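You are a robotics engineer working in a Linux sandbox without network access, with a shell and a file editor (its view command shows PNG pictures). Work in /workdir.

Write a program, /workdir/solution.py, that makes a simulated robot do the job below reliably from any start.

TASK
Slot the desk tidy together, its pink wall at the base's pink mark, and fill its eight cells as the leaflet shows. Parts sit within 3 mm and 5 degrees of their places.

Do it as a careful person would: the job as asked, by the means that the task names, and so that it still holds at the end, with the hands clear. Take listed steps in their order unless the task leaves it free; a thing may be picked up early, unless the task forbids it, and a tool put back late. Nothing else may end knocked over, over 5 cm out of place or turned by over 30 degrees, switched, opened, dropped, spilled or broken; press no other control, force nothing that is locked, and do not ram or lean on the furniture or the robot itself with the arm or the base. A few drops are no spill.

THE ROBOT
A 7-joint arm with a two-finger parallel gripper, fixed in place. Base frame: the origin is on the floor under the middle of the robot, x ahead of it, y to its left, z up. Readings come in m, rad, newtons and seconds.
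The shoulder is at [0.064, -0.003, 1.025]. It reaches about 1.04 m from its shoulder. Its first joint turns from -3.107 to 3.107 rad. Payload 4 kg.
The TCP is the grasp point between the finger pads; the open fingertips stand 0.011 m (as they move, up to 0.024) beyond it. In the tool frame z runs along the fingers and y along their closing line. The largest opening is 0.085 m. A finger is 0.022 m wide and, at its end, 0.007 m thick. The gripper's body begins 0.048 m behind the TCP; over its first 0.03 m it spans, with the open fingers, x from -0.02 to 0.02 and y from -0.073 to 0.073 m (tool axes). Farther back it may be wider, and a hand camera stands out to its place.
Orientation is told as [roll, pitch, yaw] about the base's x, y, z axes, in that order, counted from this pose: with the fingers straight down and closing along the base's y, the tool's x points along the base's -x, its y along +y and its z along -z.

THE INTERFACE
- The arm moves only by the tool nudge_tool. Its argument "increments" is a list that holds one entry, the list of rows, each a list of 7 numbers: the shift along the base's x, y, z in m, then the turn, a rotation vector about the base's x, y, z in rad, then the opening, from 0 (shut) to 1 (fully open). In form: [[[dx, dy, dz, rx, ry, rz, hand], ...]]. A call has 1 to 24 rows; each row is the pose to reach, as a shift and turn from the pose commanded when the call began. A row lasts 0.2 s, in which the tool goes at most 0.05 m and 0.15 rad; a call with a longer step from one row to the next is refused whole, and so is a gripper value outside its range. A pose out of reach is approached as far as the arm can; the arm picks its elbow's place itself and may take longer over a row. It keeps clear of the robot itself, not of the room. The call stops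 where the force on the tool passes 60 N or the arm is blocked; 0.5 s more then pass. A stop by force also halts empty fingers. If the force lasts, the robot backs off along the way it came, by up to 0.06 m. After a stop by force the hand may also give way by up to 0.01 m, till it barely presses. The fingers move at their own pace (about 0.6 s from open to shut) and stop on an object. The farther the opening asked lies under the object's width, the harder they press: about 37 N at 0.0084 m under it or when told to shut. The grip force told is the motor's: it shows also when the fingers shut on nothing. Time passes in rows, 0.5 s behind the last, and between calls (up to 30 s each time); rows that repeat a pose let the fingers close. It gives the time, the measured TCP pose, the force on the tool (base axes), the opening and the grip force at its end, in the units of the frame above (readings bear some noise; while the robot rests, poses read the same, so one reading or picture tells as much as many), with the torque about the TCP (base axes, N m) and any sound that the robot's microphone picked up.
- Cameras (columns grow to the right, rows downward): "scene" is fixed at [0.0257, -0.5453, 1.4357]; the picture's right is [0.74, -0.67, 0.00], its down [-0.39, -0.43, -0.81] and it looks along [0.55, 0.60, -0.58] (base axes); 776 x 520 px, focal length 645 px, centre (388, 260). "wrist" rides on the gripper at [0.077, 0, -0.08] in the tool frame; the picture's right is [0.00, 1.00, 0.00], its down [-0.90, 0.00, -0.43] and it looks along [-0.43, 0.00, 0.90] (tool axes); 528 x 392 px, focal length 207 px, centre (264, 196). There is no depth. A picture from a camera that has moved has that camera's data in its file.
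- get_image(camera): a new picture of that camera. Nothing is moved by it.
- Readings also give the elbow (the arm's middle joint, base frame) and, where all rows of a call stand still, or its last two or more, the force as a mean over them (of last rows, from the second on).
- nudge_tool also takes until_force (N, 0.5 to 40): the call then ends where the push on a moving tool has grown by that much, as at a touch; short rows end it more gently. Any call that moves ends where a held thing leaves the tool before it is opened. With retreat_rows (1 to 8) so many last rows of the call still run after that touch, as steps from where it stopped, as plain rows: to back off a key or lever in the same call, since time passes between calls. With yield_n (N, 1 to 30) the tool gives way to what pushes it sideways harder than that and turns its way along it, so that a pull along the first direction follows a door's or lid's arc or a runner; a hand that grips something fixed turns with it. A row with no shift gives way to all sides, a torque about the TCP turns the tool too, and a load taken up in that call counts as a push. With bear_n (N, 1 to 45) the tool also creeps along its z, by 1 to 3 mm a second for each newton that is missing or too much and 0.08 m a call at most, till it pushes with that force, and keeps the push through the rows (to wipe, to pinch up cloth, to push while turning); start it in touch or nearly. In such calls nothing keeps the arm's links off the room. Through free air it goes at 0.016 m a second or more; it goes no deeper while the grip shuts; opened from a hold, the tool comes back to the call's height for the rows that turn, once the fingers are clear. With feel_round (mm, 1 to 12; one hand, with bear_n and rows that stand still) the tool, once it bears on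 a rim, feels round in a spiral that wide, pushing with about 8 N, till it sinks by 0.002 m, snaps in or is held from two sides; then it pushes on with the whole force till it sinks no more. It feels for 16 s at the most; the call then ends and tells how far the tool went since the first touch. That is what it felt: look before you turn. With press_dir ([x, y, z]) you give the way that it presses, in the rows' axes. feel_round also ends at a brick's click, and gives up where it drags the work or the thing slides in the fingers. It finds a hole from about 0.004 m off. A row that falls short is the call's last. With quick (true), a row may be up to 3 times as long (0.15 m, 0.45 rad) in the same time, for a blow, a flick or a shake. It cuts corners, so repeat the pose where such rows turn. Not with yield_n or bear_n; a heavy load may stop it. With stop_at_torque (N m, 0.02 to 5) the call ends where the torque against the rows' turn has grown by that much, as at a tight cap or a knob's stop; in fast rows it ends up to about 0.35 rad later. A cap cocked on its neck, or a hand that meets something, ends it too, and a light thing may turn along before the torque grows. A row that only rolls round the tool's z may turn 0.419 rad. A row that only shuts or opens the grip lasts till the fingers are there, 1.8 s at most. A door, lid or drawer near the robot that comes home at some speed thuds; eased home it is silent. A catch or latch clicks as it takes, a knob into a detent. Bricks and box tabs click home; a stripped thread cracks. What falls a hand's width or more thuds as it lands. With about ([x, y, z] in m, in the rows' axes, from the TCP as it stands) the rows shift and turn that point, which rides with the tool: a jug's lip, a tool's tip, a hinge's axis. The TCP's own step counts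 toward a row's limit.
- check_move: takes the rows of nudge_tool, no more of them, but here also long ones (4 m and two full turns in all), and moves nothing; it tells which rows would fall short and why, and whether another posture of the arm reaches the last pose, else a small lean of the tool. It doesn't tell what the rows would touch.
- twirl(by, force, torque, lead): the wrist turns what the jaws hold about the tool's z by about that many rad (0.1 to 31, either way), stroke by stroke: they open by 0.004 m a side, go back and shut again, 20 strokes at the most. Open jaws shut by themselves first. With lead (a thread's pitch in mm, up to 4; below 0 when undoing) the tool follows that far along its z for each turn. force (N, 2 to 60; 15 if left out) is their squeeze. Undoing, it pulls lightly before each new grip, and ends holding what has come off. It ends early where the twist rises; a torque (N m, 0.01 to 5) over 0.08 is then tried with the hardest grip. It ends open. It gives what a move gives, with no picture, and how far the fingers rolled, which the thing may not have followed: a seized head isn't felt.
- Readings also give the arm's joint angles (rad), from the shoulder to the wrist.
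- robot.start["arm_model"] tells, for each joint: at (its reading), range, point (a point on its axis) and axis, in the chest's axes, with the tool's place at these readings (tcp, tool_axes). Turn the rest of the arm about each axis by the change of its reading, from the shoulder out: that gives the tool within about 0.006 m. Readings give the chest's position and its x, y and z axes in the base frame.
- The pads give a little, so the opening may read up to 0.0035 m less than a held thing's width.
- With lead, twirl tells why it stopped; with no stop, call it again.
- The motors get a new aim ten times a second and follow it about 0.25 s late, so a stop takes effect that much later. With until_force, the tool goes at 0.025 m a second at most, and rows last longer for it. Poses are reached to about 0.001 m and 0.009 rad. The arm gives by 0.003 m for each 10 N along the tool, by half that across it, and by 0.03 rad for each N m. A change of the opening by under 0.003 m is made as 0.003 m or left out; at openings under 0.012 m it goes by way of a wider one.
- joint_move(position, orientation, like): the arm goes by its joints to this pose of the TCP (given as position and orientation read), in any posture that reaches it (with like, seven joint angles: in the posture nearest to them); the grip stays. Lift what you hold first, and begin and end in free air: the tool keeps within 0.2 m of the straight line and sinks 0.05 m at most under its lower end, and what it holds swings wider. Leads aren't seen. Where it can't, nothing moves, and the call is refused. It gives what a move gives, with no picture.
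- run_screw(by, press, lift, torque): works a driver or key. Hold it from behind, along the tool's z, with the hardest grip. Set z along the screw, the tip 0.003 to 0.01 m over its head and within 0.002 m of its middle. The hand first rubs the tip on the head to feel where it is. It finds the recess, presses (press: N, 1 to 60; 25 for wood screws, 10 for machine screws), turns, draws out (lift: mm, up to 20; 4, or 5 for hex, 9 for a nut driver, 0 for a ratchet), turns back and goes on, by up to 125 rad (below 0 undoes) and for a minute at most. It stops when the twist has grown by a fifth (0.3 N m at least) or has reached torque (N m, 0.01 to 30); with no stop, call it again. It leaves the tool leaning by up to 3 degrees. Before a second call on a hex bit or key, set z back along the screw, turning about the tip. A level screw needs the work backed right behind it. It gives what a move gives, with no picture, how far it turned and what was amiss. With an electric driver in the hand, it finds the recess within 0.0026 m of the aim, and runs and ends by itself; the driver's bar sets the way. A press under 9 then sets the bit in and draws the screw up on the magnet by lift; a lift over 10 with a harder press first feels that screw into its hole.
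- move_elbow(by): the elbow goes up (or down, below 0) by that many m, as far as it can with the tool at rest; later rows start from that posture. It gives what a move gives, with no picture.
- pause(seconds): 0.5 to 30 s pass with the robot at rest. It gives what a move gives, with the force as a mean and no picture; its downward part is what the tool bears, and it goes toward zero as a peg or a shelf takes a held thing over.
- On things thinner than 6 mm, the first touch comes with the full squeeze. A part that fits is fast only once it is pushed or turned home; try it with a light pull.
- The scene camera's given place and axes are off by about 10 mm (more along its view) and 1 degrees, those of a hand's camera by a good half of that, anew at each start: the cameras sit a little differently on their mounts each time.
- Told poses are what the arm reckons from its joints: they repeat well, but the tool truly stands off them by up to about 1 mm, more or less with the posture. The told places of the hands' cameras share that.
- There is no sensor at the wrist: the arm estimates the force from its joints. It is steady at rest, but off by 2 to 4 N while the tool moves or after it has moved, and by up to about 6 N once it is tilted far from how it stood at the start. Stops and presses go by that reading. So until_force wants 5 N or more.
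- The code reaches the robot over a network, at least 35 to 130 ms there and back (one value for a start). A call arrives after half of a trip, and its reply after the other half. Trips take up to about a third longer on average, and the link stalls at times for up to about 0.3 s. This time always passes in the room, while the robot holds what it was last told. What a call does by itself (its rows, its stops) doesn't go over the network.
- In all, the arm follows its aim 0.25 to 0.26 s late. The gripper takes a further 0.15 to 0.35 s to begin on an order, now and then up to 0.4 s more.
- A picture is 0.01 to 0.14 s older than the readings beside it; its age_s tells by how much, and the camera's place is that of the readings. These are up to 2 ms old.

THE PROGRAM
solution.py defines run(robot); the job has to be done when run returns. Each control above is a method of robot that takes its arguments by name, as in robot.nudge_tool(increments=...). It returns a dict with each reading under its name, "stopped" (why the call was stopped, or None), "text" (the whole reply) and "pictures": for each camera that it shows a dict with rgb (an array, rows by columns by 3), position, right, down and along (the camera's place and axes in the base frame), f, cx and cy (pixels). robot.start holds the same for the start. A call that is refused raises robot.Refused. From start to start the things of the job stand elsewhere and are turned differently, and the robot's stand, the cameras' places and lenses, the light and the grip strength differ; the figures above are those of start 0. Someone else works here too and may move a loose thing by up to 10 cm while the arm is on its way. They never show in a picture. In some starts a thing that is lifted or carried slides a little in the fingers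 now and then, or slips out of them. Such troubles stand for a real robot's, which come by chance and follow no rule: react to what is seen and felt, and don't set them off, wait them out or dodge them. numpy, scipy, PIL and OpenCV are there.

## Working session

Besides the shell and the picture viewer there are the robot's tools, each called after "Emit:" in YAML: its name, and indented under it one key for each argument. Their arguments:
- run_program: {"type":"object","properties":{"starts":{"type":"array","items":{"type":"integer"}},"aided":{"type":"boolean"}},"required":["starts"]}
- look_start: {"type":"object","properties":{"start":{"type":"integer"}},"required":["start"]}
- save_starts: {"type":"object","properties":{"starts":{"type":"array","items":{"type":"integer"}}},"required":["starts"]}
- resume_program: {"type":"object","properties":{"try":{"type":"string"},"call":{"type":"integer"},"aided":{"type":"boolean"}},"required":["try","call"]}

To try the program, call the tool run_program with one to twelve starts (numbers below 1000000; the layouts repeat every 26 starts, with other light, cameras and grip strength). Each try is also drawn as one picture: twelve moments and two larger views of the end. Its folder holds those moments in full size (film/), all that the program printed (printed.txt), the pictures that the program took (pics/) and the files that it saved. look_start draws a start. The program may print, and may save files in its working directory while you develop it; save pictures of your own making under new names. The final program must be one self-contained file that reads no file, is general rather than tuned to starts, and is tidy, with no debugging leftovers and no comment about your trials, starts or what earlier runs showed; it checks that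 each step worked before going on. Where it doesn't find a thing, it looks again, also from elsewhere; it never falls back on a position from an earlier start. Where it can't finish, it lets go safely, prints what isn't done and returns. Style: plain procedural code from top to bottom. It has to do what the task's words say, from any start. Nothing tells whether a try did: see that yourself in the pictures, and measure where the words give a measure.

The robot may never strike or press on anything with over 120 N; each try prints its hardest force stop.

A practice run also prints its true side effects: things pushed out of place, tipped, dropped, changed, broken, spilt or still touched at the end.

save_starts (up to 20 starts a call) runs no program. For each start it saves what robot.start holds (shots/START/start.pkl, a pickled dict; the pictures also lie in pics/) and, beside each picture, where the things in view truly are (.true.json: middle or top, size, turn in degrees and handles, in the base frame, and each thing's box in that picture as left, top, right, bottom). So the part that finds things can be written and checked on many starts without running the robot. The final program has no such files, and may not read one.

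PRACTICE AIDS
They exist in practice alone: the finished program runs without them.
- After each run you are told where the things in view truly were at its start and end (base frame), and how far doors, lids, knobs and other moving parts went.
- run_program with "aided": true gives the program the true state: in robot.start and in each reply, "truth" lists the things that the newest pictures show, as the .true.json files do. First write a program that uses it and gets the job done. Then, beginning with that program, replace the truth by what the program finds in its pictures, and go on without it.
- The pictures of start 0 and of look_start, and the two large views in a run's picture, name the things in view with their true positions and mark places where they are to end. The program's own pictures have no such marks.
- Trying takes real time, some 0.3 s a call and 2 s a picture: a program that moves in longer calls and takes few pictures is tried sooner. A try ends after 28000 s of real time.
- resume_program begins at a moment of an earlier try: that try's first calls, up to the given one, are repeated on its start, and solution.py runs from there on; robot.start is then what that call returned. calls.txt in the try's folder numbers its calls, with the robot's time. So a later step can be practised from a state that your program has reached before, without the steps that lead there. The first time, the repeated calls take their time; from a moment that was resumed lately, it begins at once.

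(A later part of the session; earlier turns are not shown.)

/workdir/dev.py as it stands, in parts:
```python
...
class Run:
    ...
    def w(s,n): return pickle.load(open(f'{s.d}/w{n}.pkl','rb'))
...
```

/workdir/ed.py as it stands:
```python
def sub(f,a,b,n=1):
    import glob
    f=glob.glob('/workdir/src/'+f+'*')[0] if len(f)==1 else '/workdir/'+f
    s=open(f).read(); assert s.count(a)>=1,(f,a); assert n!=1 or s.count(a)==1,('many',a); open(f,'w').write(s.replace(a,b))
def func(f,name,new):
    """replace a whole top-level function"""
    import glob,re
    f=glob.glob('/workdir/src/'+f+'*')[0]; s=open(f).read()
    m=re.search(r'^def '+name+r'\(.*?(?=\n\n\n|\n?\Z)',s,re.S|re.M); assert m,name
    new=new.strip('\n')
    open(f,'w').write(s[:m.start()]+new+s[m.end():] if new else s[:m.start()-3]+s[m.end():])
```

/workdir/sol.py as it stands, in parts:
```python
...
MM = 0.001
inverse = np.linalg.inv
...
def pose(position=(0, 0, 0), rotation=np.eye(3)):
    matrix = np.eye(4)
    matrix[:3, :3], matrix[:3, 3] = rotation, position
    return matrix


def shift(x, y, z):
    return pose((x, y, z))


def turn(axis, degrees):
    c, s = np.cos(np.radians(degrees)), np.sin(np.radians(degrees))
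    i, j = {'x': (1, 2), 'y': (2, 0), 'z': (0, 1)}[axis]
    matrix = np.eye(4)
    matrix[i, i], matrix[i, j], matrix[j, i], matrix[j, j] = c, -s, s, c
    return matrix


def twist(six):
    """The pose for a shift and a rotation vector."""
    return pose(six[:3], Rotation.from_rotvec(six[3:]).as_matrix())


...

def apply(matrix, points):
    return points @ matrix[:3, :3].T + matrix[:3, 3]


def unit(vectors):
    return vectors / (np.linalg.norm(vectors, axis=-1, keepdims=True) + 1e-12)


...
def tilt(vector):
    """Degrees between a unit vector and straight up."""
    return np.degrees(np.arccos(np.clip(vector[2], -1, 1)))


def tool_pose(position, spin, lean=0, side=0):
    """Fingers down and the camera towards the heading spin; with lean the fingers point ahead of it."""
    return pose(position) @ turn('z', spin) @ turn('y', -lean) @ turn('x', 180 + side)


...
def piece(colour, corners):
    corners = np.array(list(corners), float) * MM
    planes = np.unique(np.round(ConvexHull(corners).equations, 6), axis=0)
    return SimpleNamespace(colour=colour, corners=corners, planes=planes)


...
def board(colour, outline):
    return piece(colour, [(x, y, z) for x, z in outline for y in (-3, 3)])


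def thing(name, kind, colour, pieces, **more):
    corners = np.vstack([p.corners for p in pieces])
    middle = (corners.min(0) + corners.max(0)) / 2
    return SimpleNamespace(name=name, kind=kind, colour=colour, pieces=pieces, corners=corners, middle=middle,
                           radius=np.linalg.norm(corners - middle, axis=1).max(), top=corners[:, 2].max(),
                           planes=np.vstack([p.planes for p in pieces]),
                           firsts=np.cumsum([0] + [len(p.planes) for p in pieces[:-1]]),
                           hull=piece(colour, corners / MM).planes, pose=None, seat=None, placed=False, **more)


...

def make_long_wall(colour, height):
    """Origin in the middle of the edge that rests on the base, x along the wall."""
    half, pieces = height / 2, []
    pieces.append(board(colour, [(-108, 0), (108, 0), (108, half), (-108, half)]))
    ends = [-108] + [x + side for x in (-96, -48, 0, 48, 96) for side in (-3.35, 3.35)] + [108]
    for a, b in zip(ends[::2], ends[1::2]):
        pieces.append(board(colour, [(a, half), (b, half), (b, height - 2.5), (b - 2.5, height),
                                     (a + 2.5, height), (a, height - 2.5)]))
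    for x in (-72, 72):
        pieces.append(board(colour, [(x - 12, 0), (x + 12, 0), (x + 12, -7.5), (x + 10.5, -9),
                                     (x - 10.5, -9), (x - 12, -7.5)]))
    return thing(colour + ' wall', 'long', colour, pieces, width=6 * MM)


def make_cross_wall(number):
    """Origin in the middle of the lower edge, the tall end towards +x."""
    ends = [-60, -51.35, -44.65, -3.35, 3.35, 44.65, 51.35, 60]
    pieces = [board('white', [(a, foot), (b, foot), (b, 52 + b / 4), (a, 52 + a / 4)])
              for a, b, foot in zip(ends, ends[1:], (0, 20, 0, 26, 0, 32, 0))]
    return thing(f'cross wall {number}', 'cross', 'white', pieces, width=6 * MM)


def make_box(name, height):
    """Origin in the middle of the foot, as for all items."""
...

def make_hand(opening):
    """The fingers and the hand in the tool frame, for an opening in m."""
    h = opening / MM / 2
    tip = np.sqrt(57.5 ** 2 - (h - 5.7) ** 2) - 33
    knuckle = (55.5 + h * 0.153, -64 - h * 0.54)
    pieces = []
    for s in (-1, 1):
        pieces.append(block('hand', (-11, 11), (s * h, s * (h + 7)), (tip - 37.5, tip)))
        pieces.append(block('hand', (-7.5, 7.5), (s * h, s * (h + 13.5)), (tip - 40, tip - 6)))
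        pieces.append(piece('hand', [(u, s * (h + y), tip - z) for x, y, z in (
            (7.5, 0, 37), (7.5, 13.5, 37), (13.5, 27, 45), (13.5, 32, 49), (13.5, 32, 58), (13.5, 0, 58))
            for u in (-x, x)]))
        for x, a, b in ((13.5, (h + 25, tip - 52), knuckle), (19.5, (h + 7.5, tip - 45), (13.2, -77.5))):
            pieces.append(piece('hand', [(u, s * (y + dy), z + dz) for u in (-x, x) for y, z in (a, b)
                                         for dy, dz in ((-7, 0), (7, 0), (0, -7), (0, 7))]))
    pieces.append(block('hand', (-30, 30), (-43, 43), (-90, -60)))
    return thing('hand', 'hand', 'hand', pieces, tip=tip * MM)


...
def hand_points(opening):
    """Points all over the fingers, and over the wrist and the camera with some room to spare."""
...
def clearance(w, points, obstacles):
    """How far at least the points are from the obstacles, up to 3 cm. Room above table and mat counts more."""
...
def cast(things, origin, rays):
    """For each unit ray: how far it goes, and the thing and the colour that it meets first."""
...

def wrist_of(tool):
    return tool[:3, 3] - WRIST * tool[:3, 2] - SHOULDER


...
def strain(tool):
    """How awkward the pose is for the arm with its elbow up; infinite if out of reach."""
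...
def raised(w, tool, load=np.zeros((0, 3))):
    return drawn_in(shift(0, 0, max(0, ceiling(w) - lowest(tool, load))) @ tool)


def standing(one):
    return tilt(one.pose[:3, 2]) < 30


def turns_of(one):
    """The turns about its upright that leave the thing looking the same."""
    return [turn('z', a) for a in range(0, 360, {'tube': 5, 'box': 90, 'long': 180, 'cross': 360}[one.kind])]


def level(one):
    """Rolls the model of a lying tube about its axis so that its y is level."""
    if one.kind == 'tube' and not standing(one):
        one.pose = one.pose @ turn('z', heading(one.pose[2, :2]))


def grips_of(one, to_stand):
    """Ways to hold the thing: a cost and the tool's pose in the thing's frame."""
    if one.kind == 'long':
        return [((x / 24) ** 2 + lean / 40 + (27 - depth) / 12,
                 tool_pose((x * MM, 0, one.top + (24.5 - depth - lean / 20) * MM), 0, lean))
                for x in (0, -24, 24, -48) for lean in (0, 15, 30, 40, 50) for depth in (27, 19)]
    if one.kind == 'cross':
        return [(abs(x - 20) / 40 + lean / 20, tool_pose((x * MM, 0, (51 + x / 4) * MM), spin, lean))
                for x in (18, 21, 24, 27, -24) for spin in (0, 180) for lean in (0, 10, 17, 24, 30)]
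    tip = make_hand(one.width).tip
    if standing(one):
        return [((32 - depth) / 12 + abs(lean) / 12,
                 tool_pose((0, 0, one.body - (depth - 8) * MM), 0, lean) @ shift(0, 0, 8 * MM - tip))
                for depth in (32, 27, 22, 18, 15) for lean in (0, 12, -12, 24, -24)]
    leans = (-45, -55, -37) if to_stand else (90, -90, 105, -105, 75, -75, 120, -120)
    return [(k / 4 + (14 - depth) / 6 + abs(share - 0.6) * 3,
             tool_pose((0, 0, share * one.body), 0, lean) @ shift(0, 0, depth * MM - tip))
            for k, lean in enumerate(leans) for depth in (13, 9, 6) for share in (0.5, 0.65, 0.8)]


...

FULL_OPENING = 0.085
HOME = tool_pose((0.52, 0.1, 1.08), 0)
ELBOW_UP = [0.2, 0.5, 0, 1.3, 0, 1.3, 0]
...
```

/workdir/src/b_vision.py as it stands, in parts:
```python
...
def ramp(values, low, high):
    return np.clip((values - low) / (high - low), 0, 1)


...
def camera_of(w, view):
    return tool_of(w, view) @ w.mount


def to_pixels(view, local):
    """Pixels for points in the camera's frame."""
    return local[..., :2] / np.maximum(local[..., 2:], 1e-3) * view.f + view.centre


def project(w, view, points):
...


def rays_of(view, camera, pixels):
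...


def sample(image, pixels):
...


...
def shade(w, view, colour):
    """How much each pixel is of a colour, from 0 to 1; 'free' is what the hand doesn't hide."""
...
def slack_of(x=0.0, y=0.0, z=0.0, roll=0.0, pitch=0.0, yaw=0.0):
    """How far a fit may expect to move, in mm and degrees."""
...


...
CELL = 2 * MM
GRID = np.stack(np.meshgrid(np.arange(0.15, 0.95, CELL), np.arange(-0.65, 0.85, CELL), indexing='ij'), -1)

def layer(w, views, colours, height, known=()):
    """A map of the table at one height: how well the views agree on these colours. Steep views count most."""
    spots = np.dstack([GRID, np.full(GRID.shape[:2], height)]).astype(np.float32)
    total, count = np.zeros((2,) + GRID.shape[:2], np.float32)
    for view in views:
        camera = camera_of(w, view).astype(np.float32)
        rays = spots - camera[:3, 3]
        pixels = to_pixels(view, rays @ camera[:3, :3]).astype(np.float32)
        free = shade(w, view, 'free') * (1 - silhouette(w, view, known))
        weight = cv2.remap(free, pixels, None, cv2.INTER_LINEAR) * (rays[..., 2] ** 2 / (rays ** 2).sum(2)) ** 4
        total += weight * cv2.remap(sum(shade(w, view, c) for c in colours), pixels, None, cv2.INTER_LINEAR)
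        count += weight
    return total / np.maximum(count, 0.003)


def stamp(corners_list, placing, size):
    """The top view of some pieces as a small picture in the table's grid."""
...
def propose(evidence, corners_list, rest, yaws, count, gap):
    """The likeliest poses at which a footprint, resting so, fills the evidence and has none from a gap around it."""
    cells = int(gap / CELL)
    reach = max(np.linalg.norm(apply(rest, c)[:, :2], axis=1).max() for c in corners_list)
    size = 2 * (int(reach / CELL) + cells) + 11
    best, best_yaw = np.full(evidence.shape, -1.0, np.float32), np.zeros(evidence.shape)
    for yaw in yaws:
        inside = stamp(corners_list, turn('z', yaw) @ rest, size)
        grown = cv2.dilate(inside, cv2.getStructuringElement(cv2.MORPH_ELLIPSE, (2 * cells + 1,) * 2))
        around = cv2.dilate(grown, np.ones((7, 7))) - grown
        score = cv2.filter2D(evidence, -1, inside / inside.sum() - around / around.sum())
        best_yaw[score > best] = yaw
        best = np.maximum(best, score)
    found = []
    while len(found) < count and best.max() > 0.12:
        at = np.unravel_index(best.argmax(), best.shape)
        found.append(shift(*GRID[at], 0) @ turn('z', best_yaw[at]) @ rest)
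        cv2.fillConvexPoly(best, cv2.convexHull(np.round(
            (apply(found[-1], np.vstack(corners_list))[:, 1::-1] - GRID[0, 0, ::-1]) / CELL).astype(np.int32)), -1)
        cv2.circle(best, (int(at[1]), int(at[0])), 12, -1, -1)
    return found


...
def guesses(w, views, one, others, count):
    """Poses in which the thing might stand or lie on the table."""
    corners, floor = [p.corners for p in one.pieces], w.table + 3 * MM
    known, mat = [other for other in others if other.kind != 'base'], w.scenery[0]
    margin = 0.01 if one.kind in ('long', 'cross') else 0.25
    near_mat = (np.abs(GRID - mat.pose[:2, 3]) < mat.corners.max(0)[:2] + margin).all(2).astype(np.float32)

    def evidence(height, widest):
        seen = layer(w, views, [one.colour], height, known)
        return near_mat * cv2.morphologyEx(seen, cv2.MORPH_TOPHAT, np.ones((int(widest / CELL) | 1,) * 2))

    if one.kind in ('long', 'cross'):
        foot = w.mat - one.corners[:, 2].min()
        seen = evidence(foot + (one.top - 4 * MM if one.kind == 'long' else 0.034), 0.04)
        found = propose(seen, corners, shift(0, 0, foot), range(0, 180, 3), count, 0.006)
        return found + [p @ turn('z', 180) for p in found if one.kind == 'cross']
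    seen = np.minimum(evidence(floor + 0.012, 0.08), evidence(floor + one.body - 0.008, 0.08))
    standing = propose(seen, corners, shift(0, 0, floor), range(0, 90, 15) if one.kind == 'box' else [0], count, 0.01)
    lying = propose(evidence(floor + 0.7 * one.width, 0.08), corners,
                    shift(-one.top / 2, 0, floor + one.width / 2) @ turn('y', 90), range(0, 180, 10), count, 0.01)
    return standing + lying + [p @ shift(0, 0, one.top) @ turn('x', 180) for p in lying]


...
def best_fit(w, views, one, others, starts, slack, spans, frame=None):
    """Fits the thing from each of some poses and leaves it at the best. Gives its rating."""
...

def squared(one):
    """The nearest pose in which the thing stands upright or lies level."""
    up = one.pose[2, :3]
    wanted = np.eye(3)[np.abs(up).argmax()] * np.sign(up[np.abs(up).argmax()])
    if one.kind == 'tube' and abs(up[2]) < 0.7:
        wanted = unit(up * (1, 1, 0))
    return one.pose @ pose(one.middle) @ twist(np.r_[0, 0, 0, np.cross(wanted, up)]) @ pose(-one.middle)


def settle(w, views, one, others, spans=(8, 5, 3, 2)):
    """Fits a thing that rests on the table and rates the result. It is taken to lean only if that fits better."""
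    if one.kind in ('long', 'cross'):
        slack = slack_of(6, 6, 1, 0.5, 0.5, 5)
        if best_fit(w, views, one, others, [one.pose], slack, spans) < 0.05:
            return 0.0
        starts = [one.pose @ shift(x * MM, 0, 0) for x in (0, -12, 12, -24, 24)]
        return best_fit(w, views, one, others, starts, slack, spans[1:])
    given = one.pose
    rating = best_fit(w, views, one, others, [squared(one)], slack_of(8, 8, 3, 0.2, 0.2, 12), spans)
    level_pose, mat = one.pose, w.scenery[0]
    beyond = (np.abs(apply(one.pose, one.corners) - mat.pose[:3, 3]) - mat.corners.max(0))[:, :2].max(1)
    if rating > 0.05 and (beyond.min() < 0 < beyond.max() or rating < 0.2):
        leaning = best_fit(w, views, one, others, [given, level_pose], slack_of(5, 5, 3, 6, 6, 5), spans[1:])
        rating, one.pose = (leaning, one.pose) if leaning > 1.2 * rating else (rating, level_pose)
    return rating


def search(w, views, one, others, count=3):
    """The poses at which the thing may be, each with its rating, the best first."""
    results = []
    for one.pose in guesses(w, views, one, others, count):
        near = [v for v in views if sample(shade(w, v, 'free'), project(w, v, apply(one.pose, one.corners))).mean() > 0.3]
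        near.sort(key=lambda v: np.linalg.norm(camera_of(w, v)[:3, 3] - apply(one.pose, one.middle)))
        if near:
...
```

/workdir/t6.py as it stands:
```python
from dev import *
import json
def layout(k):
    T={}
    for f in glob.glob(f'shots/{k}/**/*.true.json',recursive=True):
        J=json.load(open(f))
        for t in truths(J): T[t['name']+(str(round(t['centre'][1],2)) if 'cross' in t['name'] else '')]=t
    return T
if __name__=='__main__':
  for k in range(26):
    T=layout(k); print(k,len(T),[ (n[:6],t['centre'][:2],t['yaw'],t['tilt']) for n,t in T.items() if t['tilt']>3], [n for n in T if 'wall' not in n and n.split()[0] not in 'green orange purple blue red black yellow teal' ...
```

```bash
cd /workdir && cp -r src src_v1 && python - <<'E'
from ed import *
sub('a',"hull=piece(colour, corners / MM).planes, pose=None, seat=None, placed=False, **more)",
 "hull=piece(colour, corners / MM).planes, is_wall=kind in ('long', 'cross'),\n                           pose=None, last_seen=None, seat=None, placed=False, **more)")
func('a','make_long_wall','''
def make_wall(name, kind, colour, outlines, creases, top_edge):
    """The creases are the corners of its outline; the top edge's frame lies on the middle of that edge."""
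    return thing(name, kind, colour, [board(colour, outline) for outline in outlines], width=6 * MM,
                 creases=np.array([(x, 0, z) for x, z in creases]) * MM, top_edge=top_edge)


def make_long_wall(colour, height):
    """Origin in the middle of the edge that rests on the base, x along the wall."""
    half = height / 2
    ends = [-108] + [x + side for x in (-96, -48, 0, 48, 96) for side in (-3.35, 3.35)] + [108]
    strip = [(-108, 0), (108, 0), (108, half), (-108, half)]
    teeth = [[(a, half), (b, half), (b, height - 2.5), (b - 2.5, height), (a + 2.5, height), (a, height - 2.5)]
             for a, b in zip(ends[::2], ends[1::2])]
    tabs = [[(x - 12, 0), (x + 12, 0), (x + 12, -7.5), (x + 10.5, -9), (x - 10.5, -9), (x - 12, -7.5)]
            for x in (-72, 72)]
    creases = [corner for corner in sum(teeth, strip) if corner not in strip[2:]]
    return make_wall(colour + ' wall', 'long', colour, [strip] + teeth + tabs, creases, shift(0, 0, height * MM))
''')
func('a','make_cross_wall','''
def make_cross_wall(number):
    """Origin in the middle of the lower edge, the tall end towards +x."""
    ends = [-60, -51.35, -44.65, -3.35, 3.35, 44.65, 51.35, 60]
    outlines = [[(a, foot), (b, foot), (b, 52 + b / 4), (a, 52 + a / 4)]
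                for a, b, foot in zip(ends, ends[1:], (0, 20, 0, 26, 0, 32, 0))]
    return make_wall(f'cross wall {number}', 'cross', 'white', outlines, [(60, 0), (60, 67), (-60, 37), (-60, 0)],
                     shift(0, 0, 52 * MM) @ turn('y', -14))
''')
sub('a',"def apply(matrix, points):","""def about(point, motion):
    \"\"\"The motion, made about the point instead of the origin.\"\"\"
    return pose(point) @ motion @ pose(-point)


def apply(matrix, points):""")
sub('a',"def make_hand(opening):\n    \"\"\"The fingers and the hand in the tool frame, for an opening in m.\"\"\"\n    h = opening / MM / 2\n    tip = np.sqrt(57.5 ** 2 - (h - 5.7) ** 2) - 33\n",
"def fingertip(opening):\n    \"\"\"How far the fingertips stand beyond the TCP.\"\"\"\n    return np.sqrt(0.0575 ** 2 - (opening / 2 - 0.0057) ** 2) - 0.033\n\n\ndef make_hand(opening):\n    \"\"\"The fingers and the hand in the tool frame, for an opening in m.\"\"\"\n    h, tip = opening / MM / 2, fingertip(opening) / MM\n")
sub('a',"return thing('hand', 'hand', 'hand', pieces, tip=tip * MM)","return thing('hand', 'hand', 'hand', pieces)")

# vision
s=open('src/b_vision.py').read()
s=s.replace("one.kind in ('long', 'cross')","one.is_wall")
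open('src/b_vision.py','w').write(s)
func('b','squared','''
def squared(one):
    """The nearest pose in which the thing stands upright or lies level."""
    up = one.pose[2, :3]
    wanted = np.eye(3)[np.abs(up).argmax()] * np.sign(up[np.abs(up).argmax()])
    if one.kind == 'tube' and abs(up[2]) < 0.7:
        wanted = unit(up * (1, 1, 0))
    return one.pose @ about(one.middle, twist(np.r_[0, 0, 0, np.cross(wanted, up)]))
''')
func('b','settle','''
def settle(w, views, one, others, spans=(8, 5, 3, 2)):
    """Fits a thing at rest and rates the result. It is taken to lean only if that fits better."""
    given, square, mat = one.pose, squared(one), w.scenery[0]
    slack = slack_of(6, 6, 1, 0.5, 0.5, 5) if one.is_wall else slack_of(8, 8, 3, 0.2, 0.2, 12)
    rating = best_fit(w, views, one, others, [square], slack, spans)
    if one.is_wall and rating > 0.05:
        starts = [one.pose @ shift(x * MM, 0, 0) for x in (0, -12, 12, -24, 24)]
        rating = best_fit(w, views, one, others, starts, slack, spans[1:])
    level_pose = one.pose
    beyond = (np.abs(apply(one.pose, one.corners) - mat.pose[:3, 3]) - mat.corners.max(0))[:, :2].max(1)
    may_lean = rating > 0.05 and (beyond.min() < 0 < beyond.max() or rating < 0.2)
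    if may_lean or tilt(square[:3, :3] @ given[2, :3]) > 3:
        leaning = best_fit(w, views, one, others, [given, level_pose], slack_of(5, 5, 3, 6, 6, 5), spans[1:])
        rating, one.pose = (leaning, one.pose) if leaning > 1.2 * rating else (rating, level_pose)
    return rating


def nearest_views(w, views, one, count):
    """The views that show the thing from nearest by."""
    corners, middle = apply(one.pose, one.corners), apply(one.pose, one.middle)
    showing = [v for v in views if sample(shade(w, v, 'free'), project(w, v, corners)).mean() > 0.3]
    return sorted(showing, key=lambda v: np.linalg.norm(camera_of(w, v)[:3, 3] - middle))[:count]
''')
func('b','search','''
def search(w, views, one, others, count):
    """The poses in which the thing may stand or lie on the table, each with its rating."""
    results = []
    for one.pose in guesses(w, views, one, others, count):
        near = nearest_views(w, views, one, 3)
        if near:
            results.append((settle(w, near, one, others), one.pose))
    one.pose = None
    return results


def colour_gauge(w, views, colour, others):
    """A function that tells for points in space how well the views agree that something of this colour is there."""
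    solids, maps = others + [one for one in w.scenery if one.kind != 'slope'], []
    for view in views:
        camera, seen = camera_of(w, view), cv2.GaussianBlur(shade(w, view, colour), (0, 0), 1)[::2, ::2]
        pixels = 2.0 * np.indices(seen.shape)[::-1].reshape(2, -1).T
        depth, _, colours = cast(solids, camera[:3, 3], rays_of(view, camera, pixels))
        colours[np.isinf(depth)] = 'white'
        useless = (colours == colour).reshape(seen.shape) | (shade(w, view, 'free')[::2, ::2] < 1)
        depth = np.where(cv2.dilate(useless.astype(np.uint8), np.ones((3, 3))), -1, depth.reshape(seen.shape))
        maps.append((view, inverse(camera).astype(np.float32), np.pad(seen, 1), np.pad(depth, 1, constant_values=-1)))

    def gauge(points):
        total, count, points = 0.2, 0.7, points.astype(np.float32)
        for view, to_camera, seen, depth in maps:
            local = apply(to_camera, points)
            column, row = np.clip(to_pixels(view, local) / 2 + 1.5, 0, np.array(seen.shape[::-1]) - 1).astype(int).T
            shows = np.linalg.norm(local, axis=1) < depth[row, column] + 0.002
            total, count = total + shows * seen[row, column], count + shows
        return total / count * (points[:, 2] > w.table)

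    return gauge


def hunt(w, views, one, others):
    """Like search, but for any pose at all: many trial poses grope their way into the thing's colour."""
    gauge, random = colour_gauge(w, views, one.colour, others), np.random.default_rng(len(w.offsets))
    points = np.vstack([0.85 * p.corners + 0.15 * p.corners.mean(0) for p in one.pieces if p.colour == one.colour])
    points = points[np.unique(np.round(points / 0.012), axis=0, return_index=True)[1]] - one.middle

    def rate(middles, turns):
        spots = middles[:, None] + points @ turns.as_matrix().transpose(0, 2, 1)
        return gauge(spots.reshape(-1, 3)).reshape(len(middles), -1).mean(1)

    spots = GRID[::3, ::3][(np.abs(GRID[::3, ::3] - w.base.pose[:2, 3]) < (0.28, 0.55)).all(2)]
    spots = np.vstack([np.column_stack([spots, np.full(len(spots), w.mat + z)]) for z in np.arange(0.004, 0.14, 0.01)])
    chances = gauge(spots).astype(float) ** 12
    middles = spots[random.choice(len(spots), 6000, p=chances / chances.sum())]
    turns = Rotation.from_quat(random.normal(size=(len(middles), 4)))
    rates = rate(middles, turns)
    for keep, stride in zip(np.geomspace(600, 60, 90).astype(int), np.geomspace(0.015, 0.0015, 90)):
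        best = np.argsort(-rates)[:keep]
        middles, turns, rates = middles[best], turns[best], rates[best]
        steps = random.normal(size=(keep, 6)) * random.uniform(0, stride, (keep, 6))
        moved, turned = middles + steps[:, :3], turns * Rotation.from_rotvec(steps[:, 3:] / 0.03)
        better = rate(moved, turned) > rates
        middles[better] = moved[better]
        turns = Rotation.from_quat(np.where(better[:, None], turned.as_quat(), turns.as_quat()))
        rates = rate(middles, turns)
    results, tried = [], []
    for k in np.argsort(-rates):
        one.pose = pose(middles[k], turns[k].as_matrix()) @ pose(-one.middle)
        extent = np.r_[middles[k], np.ptp(apply(one.pose, one.corners), axis=0)]
        near = nearest_views(w, views, one, 4)
        if near and len(tried) < 4 and all(np.abs(extent - other).max() > 0.008 for other in tried):
            tried.append(extent)
            flips = [one.pose @ about(one.middle, turn(axis, angle)) for axis, angle in
                     [('x', 0), ('x', 180), ('y', 180), ('z', 180)][:4 if one.kind == 'cross' else 2]]
            best_fit(w, near, one, others, flips, slack_of(6, 6, 6, 10, 10, 10), (10, 6, 4, 3, 2))
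            results.append((settle(w, near, one, others), one.pose))
    one.pose = None
    return results
''')
E
cat > src/c_plan.py <<'E'


# ---------------------------------------------------------------- planning grips

SHOULDER, UPPER_ARM, FOREARM, WRIST = np.array([0.06, 0, 1.025]), 0.4208, 0.3143, 0.31
LONGEST_SPAN = 0.728
FULL_OPENING = 0.085
TALLEST = 0.115


E
python - <<'E'
import re
s=open('/workdir/src_v1/c_plan.py').read()
a=s.index('def wrist_of'); b=s.index('def grips_of')
new=s[a:b]+'''def make_grip(cost, tool, width, room=0.02, tipped=np.eye(4)):
    """A way to hold a thing. The tool's pose is in the thing's frame; the closing fingers may tip the thing first."""
    return SimpleNamespace(cost=cost, tool=tool, reach=tipped @ tool, width=width,
                           opening=min(round(width + room, 3), FULL_OPENING))


def upright_grips(one):
    """Grips from above, with which the thing can be put in its place."""
    if one.kind == 'long':
        return [make_grip((x / 24) ** 2 + lean / 40 + (27 - depth) / 12,
                          tool_pose((x * MM, 0, one.top + (24.5 - depth - lean / 20) * MM), 0, lean), one.width)
                for x in (0, -24, 24, -48) for lean in (0, 15, 30, 40, 50) for depth in (27, 19)]
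    if one.kind == 'cross':
        return [make_grip(abs(x - 20) / 40 + lean / 20,
                          tool_pose((x * MM, 0, (51 + x / 4) * MM), spin, lean), one.width)
                for x in (18, 21, 24, 27, -24) for spin in (0, 180) for lean in (0, 10, 17, 24, 30)]
    back = shift(0, 0, 8 * MM - fingertip(one.width))
    return [make_grip((32 - depth) / 12 + abs(lean) / 12 + (0.02 - room) * 250,
                      tool_pose((0, 0, one.body - (depth - 8) * MM), 0, lean) @ back, one.width, room)
            for depth in (32, 27, 22, 18, 15) for lean in (0, 12, -12, 24, -24) for room in (0.02, 0.008)]


def side_grips(one, leans):
    """Grips on an item that lies."""
    return [make_grip(k / 4 + (14 - depth) / 6 + abs(share - 0.6) * 3,
                      tool_pose((0, 0, share * one.body), 0, lean) @ shift(0, 0, depth * MM - fingertip(one.width)),
                      one.width)
            for k, lean in enumerate(leans) for depth in (13, 9, 6) for share in (0.65, 0.5, 0.8)]


def edge_grips(one, places=(0, 24, -24, 44, -44), leans=(0, 30), angles=(0, 20, -20, 45, -45)):
    """Grips on the top edge of a wall that leans, or lies with room for a finger under that edge."""
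    grips = []
    for x, spin, lean, angle in itertools.product(places, (0, 180), leans, angles):
        hinge = one.top_edge @ shift(x * MM, 0, -7 * MM)
        tool = hinge @ tool_pose((0, 0, -7 * MM), spin, lean) @ shift(0, 0, -fingertip(one.width))
        grips.append(make_grip(abs(x) / 50 + lean / 30 + abs(angle) / 30, tool, one.width, 0.02 + abs(angle) / 7500,
                               hinge @ turn('x', angle) @ inverse(hinge)))
    return grips


def span_grips(one):
    """Grips across a wall that lies flat, with one fingertip at its top edge and one at its lower edge."""
    grips, slope = [], np.degrees(np.arcsin(one.top_edge[2, 0]))
    for x, face, spin, room in itertools.product((0, 24, -24, 44, -44), (90, -90), (0, 180), (0.02, 0.01)):
        height, width = (apply(one.top_edge, np.array([(x + side) * MM, 0, 0]))[2] for side in (0, 11))
        middle = shift(x * MM, 0, height / 2) @ turn('y', -slope / 2) @ turn('x', face)
        tool = middle @ tool_pose((0, 0, -2.5 * MM), spin) @ shift(0, 0, -fingertip(width))
        grips.append(make_grip(abs(x) / 30 + (0.02 - room) * 200, tool, width, room))
    return grips


def slight_opening(one):
    return round(one.width + (0.01 if one.is_wall else 0.005), 3)


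def known(w, *without):
    return [one for one in w.things if one.pose is not None and not any(one is o for o in without)]


def best_station(w, one, poses, tool, opening, obstacles, wanted):
    """Of some poses of the thing, each with a cost, the one that suits this pose of the tool best: (cost, pose)."""
    best, load = (np.inf, None), apply(inverse(tool), one.corners)
    usable = [(cost + 3 * abs((p @ tool)[2, 1]) + strain(p @ tool), p) for cost, p in poses
              if abs((p @ tool)[2, 1]) < 0.8 and (p @ tool)[2, 2] < -0.45]
    for cost, p in sorted(usable, key=lambda u: u[0]):
        if cost >= best[0]:
            break
        gap = clearance(w, apply(p @ tool, hand_points(opening)), obstacles)
        if gap > 0.3 * wanted:
            cost += 4 * ramp(gap, wanted, 0.3 * wanted) ** 2 + strain(shift(0, 0, 0.04) @ p @ tool) / 2
            cost += strain(raised(w, p @ tool, load)) / 2
            best = min(best, (cost, p), key=lambda b: b[0])
    return best


def plan(w, one, grips, goals, without=(), seating=False):
    """The best way to take the thing to one of the goals, or None."""
    level(one)
    obstacles, least, way = known(w, one, *without) + w.scenery, np.inf, None
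    starts = [(0, one.pose @ t) for t in turns_of(one)]
    for grip in sorted(grips, key=lambda g: g.cost):
        if grip.cost >= least or not goals:
            break
        effort, start = best_station(w, one, starts, grip.reach, grip.opening, obstacles, 0.009)
        if grip.cost + effort < least:
            opening, wanted = (slight_opening(one), 0.005) if seating else (grip.opening, 0.012)
            more, goal = best_station(w, one, goals, grip.tool, opening, obstacles, wanted)
            if grip.cost + effort + more < least:
                least = grip.cost + effort + more
                way = SimpleNamespace(start=start, grip=grip, goal=goal, seating=seating)
    return way


def seats_of(w, one):
    return [(0, w.base.pose @ one.seat @ t) for t in turns_of(one)]


def footprints(things):
    """A map of the table that is 0 under the things and 1 elsewhere."""
    bare = np.ones(GRID.shape[:2], np.uint8)
    for one in things:
        cv2.fillConvexPoly(bare, cv2.convexHull(cells_of(apply(one.pose, one.corners))), 0)
    return bare


def mat_places(w, one, rest):
    """Poses, each with a cost, in which the thing has room on the mat when it rests so."""
    others = known(w, one) + w.scenery[2:]
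    waiting = [o for o in others if o.is_wall and not o.placed]
    room, by_walls = (cv2.distanceTransform(footprints(group), cv2.DIST_L2, 5) * CELL for group in (others, waiting))
    room = np.minimum(room, by_walls - 0.02) * cv2.erode(1 - footprints(w.scenery[:1]), np.ones((9, 9)))
    rest = rest @ pose(-one.middle)
    rest, places = shift(0, 0, w.mat - apply(rest, one.corners)[:, 2].min()) @ rest, []
    for yaw in range(0, 360, 30):
        shape = stamp([one.corners], turn('z', yaw) @ rest, 2 * int(one.radius / CELL) + 3) > 0
        gaps = cv2.erode(room, shape.astype(np.uint8))[::14, ::14]
        for spot, gap in zip(GRID[::14, ::14][gaps > 0.015], gaps[gaps > 0.015]):
            cost = 3 * ramp(gap, 0.07, 0.015) + 2 * np.linalg.norm(spot - one.pose[:2, 3])
            places.append((cost, shift(*spot, 0) @ turn('z', yaw) @ rest))
    return places


def rack_places(w, one):
    """Poses, each with a cost, in which a wall lies flat on top of a rack."""
    balance, places = np.array([0.004 if one.kind == 'cross' else 0, 0, 0.46 * one.top_edge[2, 3] - 0.003]), []
    for rack, yaw, face in itertools.product(w.scenery[2:], range(0, 360, 30), (90, -90)):
        place = rack.pose @ shift(0, 0, rack.top + one.width / 2) @ turn('z', yaw) @ turn('x', face) @ pose(-balance)
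        if clearance(w, apply(place, one.corners), known(w, one)) > 0.008:
            places.append((np.linalg.norm(place[:3, 3] - one.pose[:3, 3]) + yaw % 180 / 180, place))
    return places


def plan_stand(w, one, without=()):
    """A plan to set the thing upright on the bare mat."""
    if one.is_wall:
        grips = edge_grips(one)
    else:
        grips = upright_grips(one) if standing(one) else side_grips(one, (-45, -55, -37))
    return plan(w, one, grips, mat_places(w, one, np.eye(4)), without)


def plan_lay(w, one, without=()):
    """A plan to lay the thing where it can be taken to be set upright: an item on the mat, a wall on a rack."""
    if one.is_wall:
        grips, places, next_grips = span_grips(one), rack_places(w, one), edge_grips(one, [0], [0], (45, -45))
    else:
        grips = side_grips(one, (90, -90, 105, -105, 75, -75, 120, -120))
        places = [(cost, p @ turn('z', a)) for cost, p in mat_places(w, one, turn('y', 90)) for a in (0, 180)]
        next_grips = [SimpleNamespace(reach=turn('z', a) @ g.reach, opening=g.opening)
                      for g in side_grips(one, [-45])[3:4] for a in (0, 180)]
    obstacles = known(w, one, *without) + w.scenery[1:]
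    goals = [(min(best_station(w, one, [place], g.reach, g.opening, obstacles, 0.012)[0] for g in next_grips), place[1])
             for place in places]
    return plan(w, one, grips, [goal for goal in goals if goal[0] < np.inf], without)


def plan_step(w, one, without=()):
    """The next move that brings the thing nearer to its seat, or None."""
    if not standing(one):
        return plan_stand(w, one, without) or plan_lay(w, one, without)
    way = plan(w, one, upright_grips(one), seats_of(w, one), without, seating=True)
    return way or (None if one.is_wall else plan_stand(w, one, without))


def in_the_way(w, one):
    """The loose items that may keep the hand from the thing, the likeliest first."""
    loose = [o for o in known(w, one) if not o.is_wall and not o.placed]
    loose.sort(key=lambda o: clearance(w, apply(o.pose, o.middle)[None], [one])
               + 0.1 * np.linalg.norm(o.pose[:3, 3] - one.pose[:3, 3]))
    yield from (other for other in loose[:4] if plan_step(w, one, [other]))
    yield from loose
'''
open('/workdir/src/c_plan.py','a').write(new)
from ed import *
sub('b','def layer(w,','''def cells_of(points):
    """The column and row of the table's grid under each point."""
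    return np.round((points[:, 1::-1] - GRID[0, 0, ::-1]) / CELL).astype(np.int32)


def layer(w,''')
sub('b','''        cv2.fillConvexPoly(best, cv2.convexHull(np.round(
            (apply(found[-1], np.vstack(corners_list))[:, 1::-1] - GRID[0, 0, ::-1]) / CELL).astype(np.int32)), -1)''','''        cv2.fillConvexPoly(best, cv2.convexHull(cells_of(apply(found[-1], np.vstack(corners_list)))), -1)''')
sub('d',"FULL_OPENING = 0.085\n","")
E
cat t8.py | head -60
```

```text
from dev import *
from t6 import layout
def world(k):
    T=layout(k); pk=T['long pink wall']['centre']; bx,by=pk[0]-0.025,pk[1]-0.285
    w=SimpleNamespace(table=0.74,mat=0.746); w.base=make_base(); w.base.pose=shift(bx,by,0.761); w.base.placed=True
    P=make_parts(); w.things=[w.base]+P
    for o in P:
        if o.kind=='long': o.pose=shift(*T[f'long {o.colour} wall']['centre'][:2],0.755)@turn('z',90)
        elif o.kind=='cross': o.pose=shift(bx+0.075,by-0.135-0.05*int(o.name[-1]),0.746)
        else:
            t=[t for n,t in T.items() if n.split()[0]==o.colour and 'wall' not in n][0]
            if t['tilt']>45:
                want=180 if t['centre'][0]<0.5 else -90
                a=want+(t['yaw']-want+45)%90-45
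                o.pose=shift(*t['centre'])@turn('z',a)@turn('y',90)@shift(0,0,-o.top/2)
            else: o.pose=shift(*t['centre'])@turn('y',-t['tilt'])@turn('z',t['yaw'])@shift(0,0,-o.top/2)
    w.scenery=make_scenery(w,shift(bx,by,0.746),318,836)
    return w,P
def desc(w,o,way,seat):
    s,g,e=way; ob=obstacles_for(w,o)
    a=clearance(w,apply(s@g,hand_points(wide_opening(o))),ob); b=clearance(w,apply(e@g,hand_points(slight_opening(o) if seat else wide_opening(o))),ob)
    n=to_numbers(s@g); m=to_numbers(e@g)
    return f"{o.name[:6] if o.kind!='cross' else 'X'}{'' if seat else '>>'}[{g[0,3]*1000:.0f},{(o.top-g[2,3])*1000:.0f},L{tilt(-g[:3,2]):.0f} s{np.degrees(n[5]):.0f}/{np.degrees(m[5]):.0f} c{a*1000:.0f}/{b*1000:.1f}]"
if __name__=='__main__':
  for k in map(int,sys.argv[1:]):
    w,P=world(k); t0=time.time(); line=[]
    for o in P:
        for it in range(6):
            way,seat=plan_step(w,o); m=o
            if not way:
                m=in_the_way(w,o); seat=False; way=plan_stand(w,m) or plan_lay(w,m); line.append('BLOCK')
                if not way: line.append('FAIL '+o.name); break
            if not seat or k==0 or o.kind=='long' or it>0: line.append(desc(w,m,way,seat)+('' if seat else str((way[2][:2,3]-w.base.pose[:2,3]).round(2).tolist())))
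            m.pose=way[2]
            if seat: o.placed=True; break
        else: line.append('LOOP')
        o.pose=w.base.pose@o.seat
    print(k,round(time.time()-t0),' '.join(line),flush=True)
```

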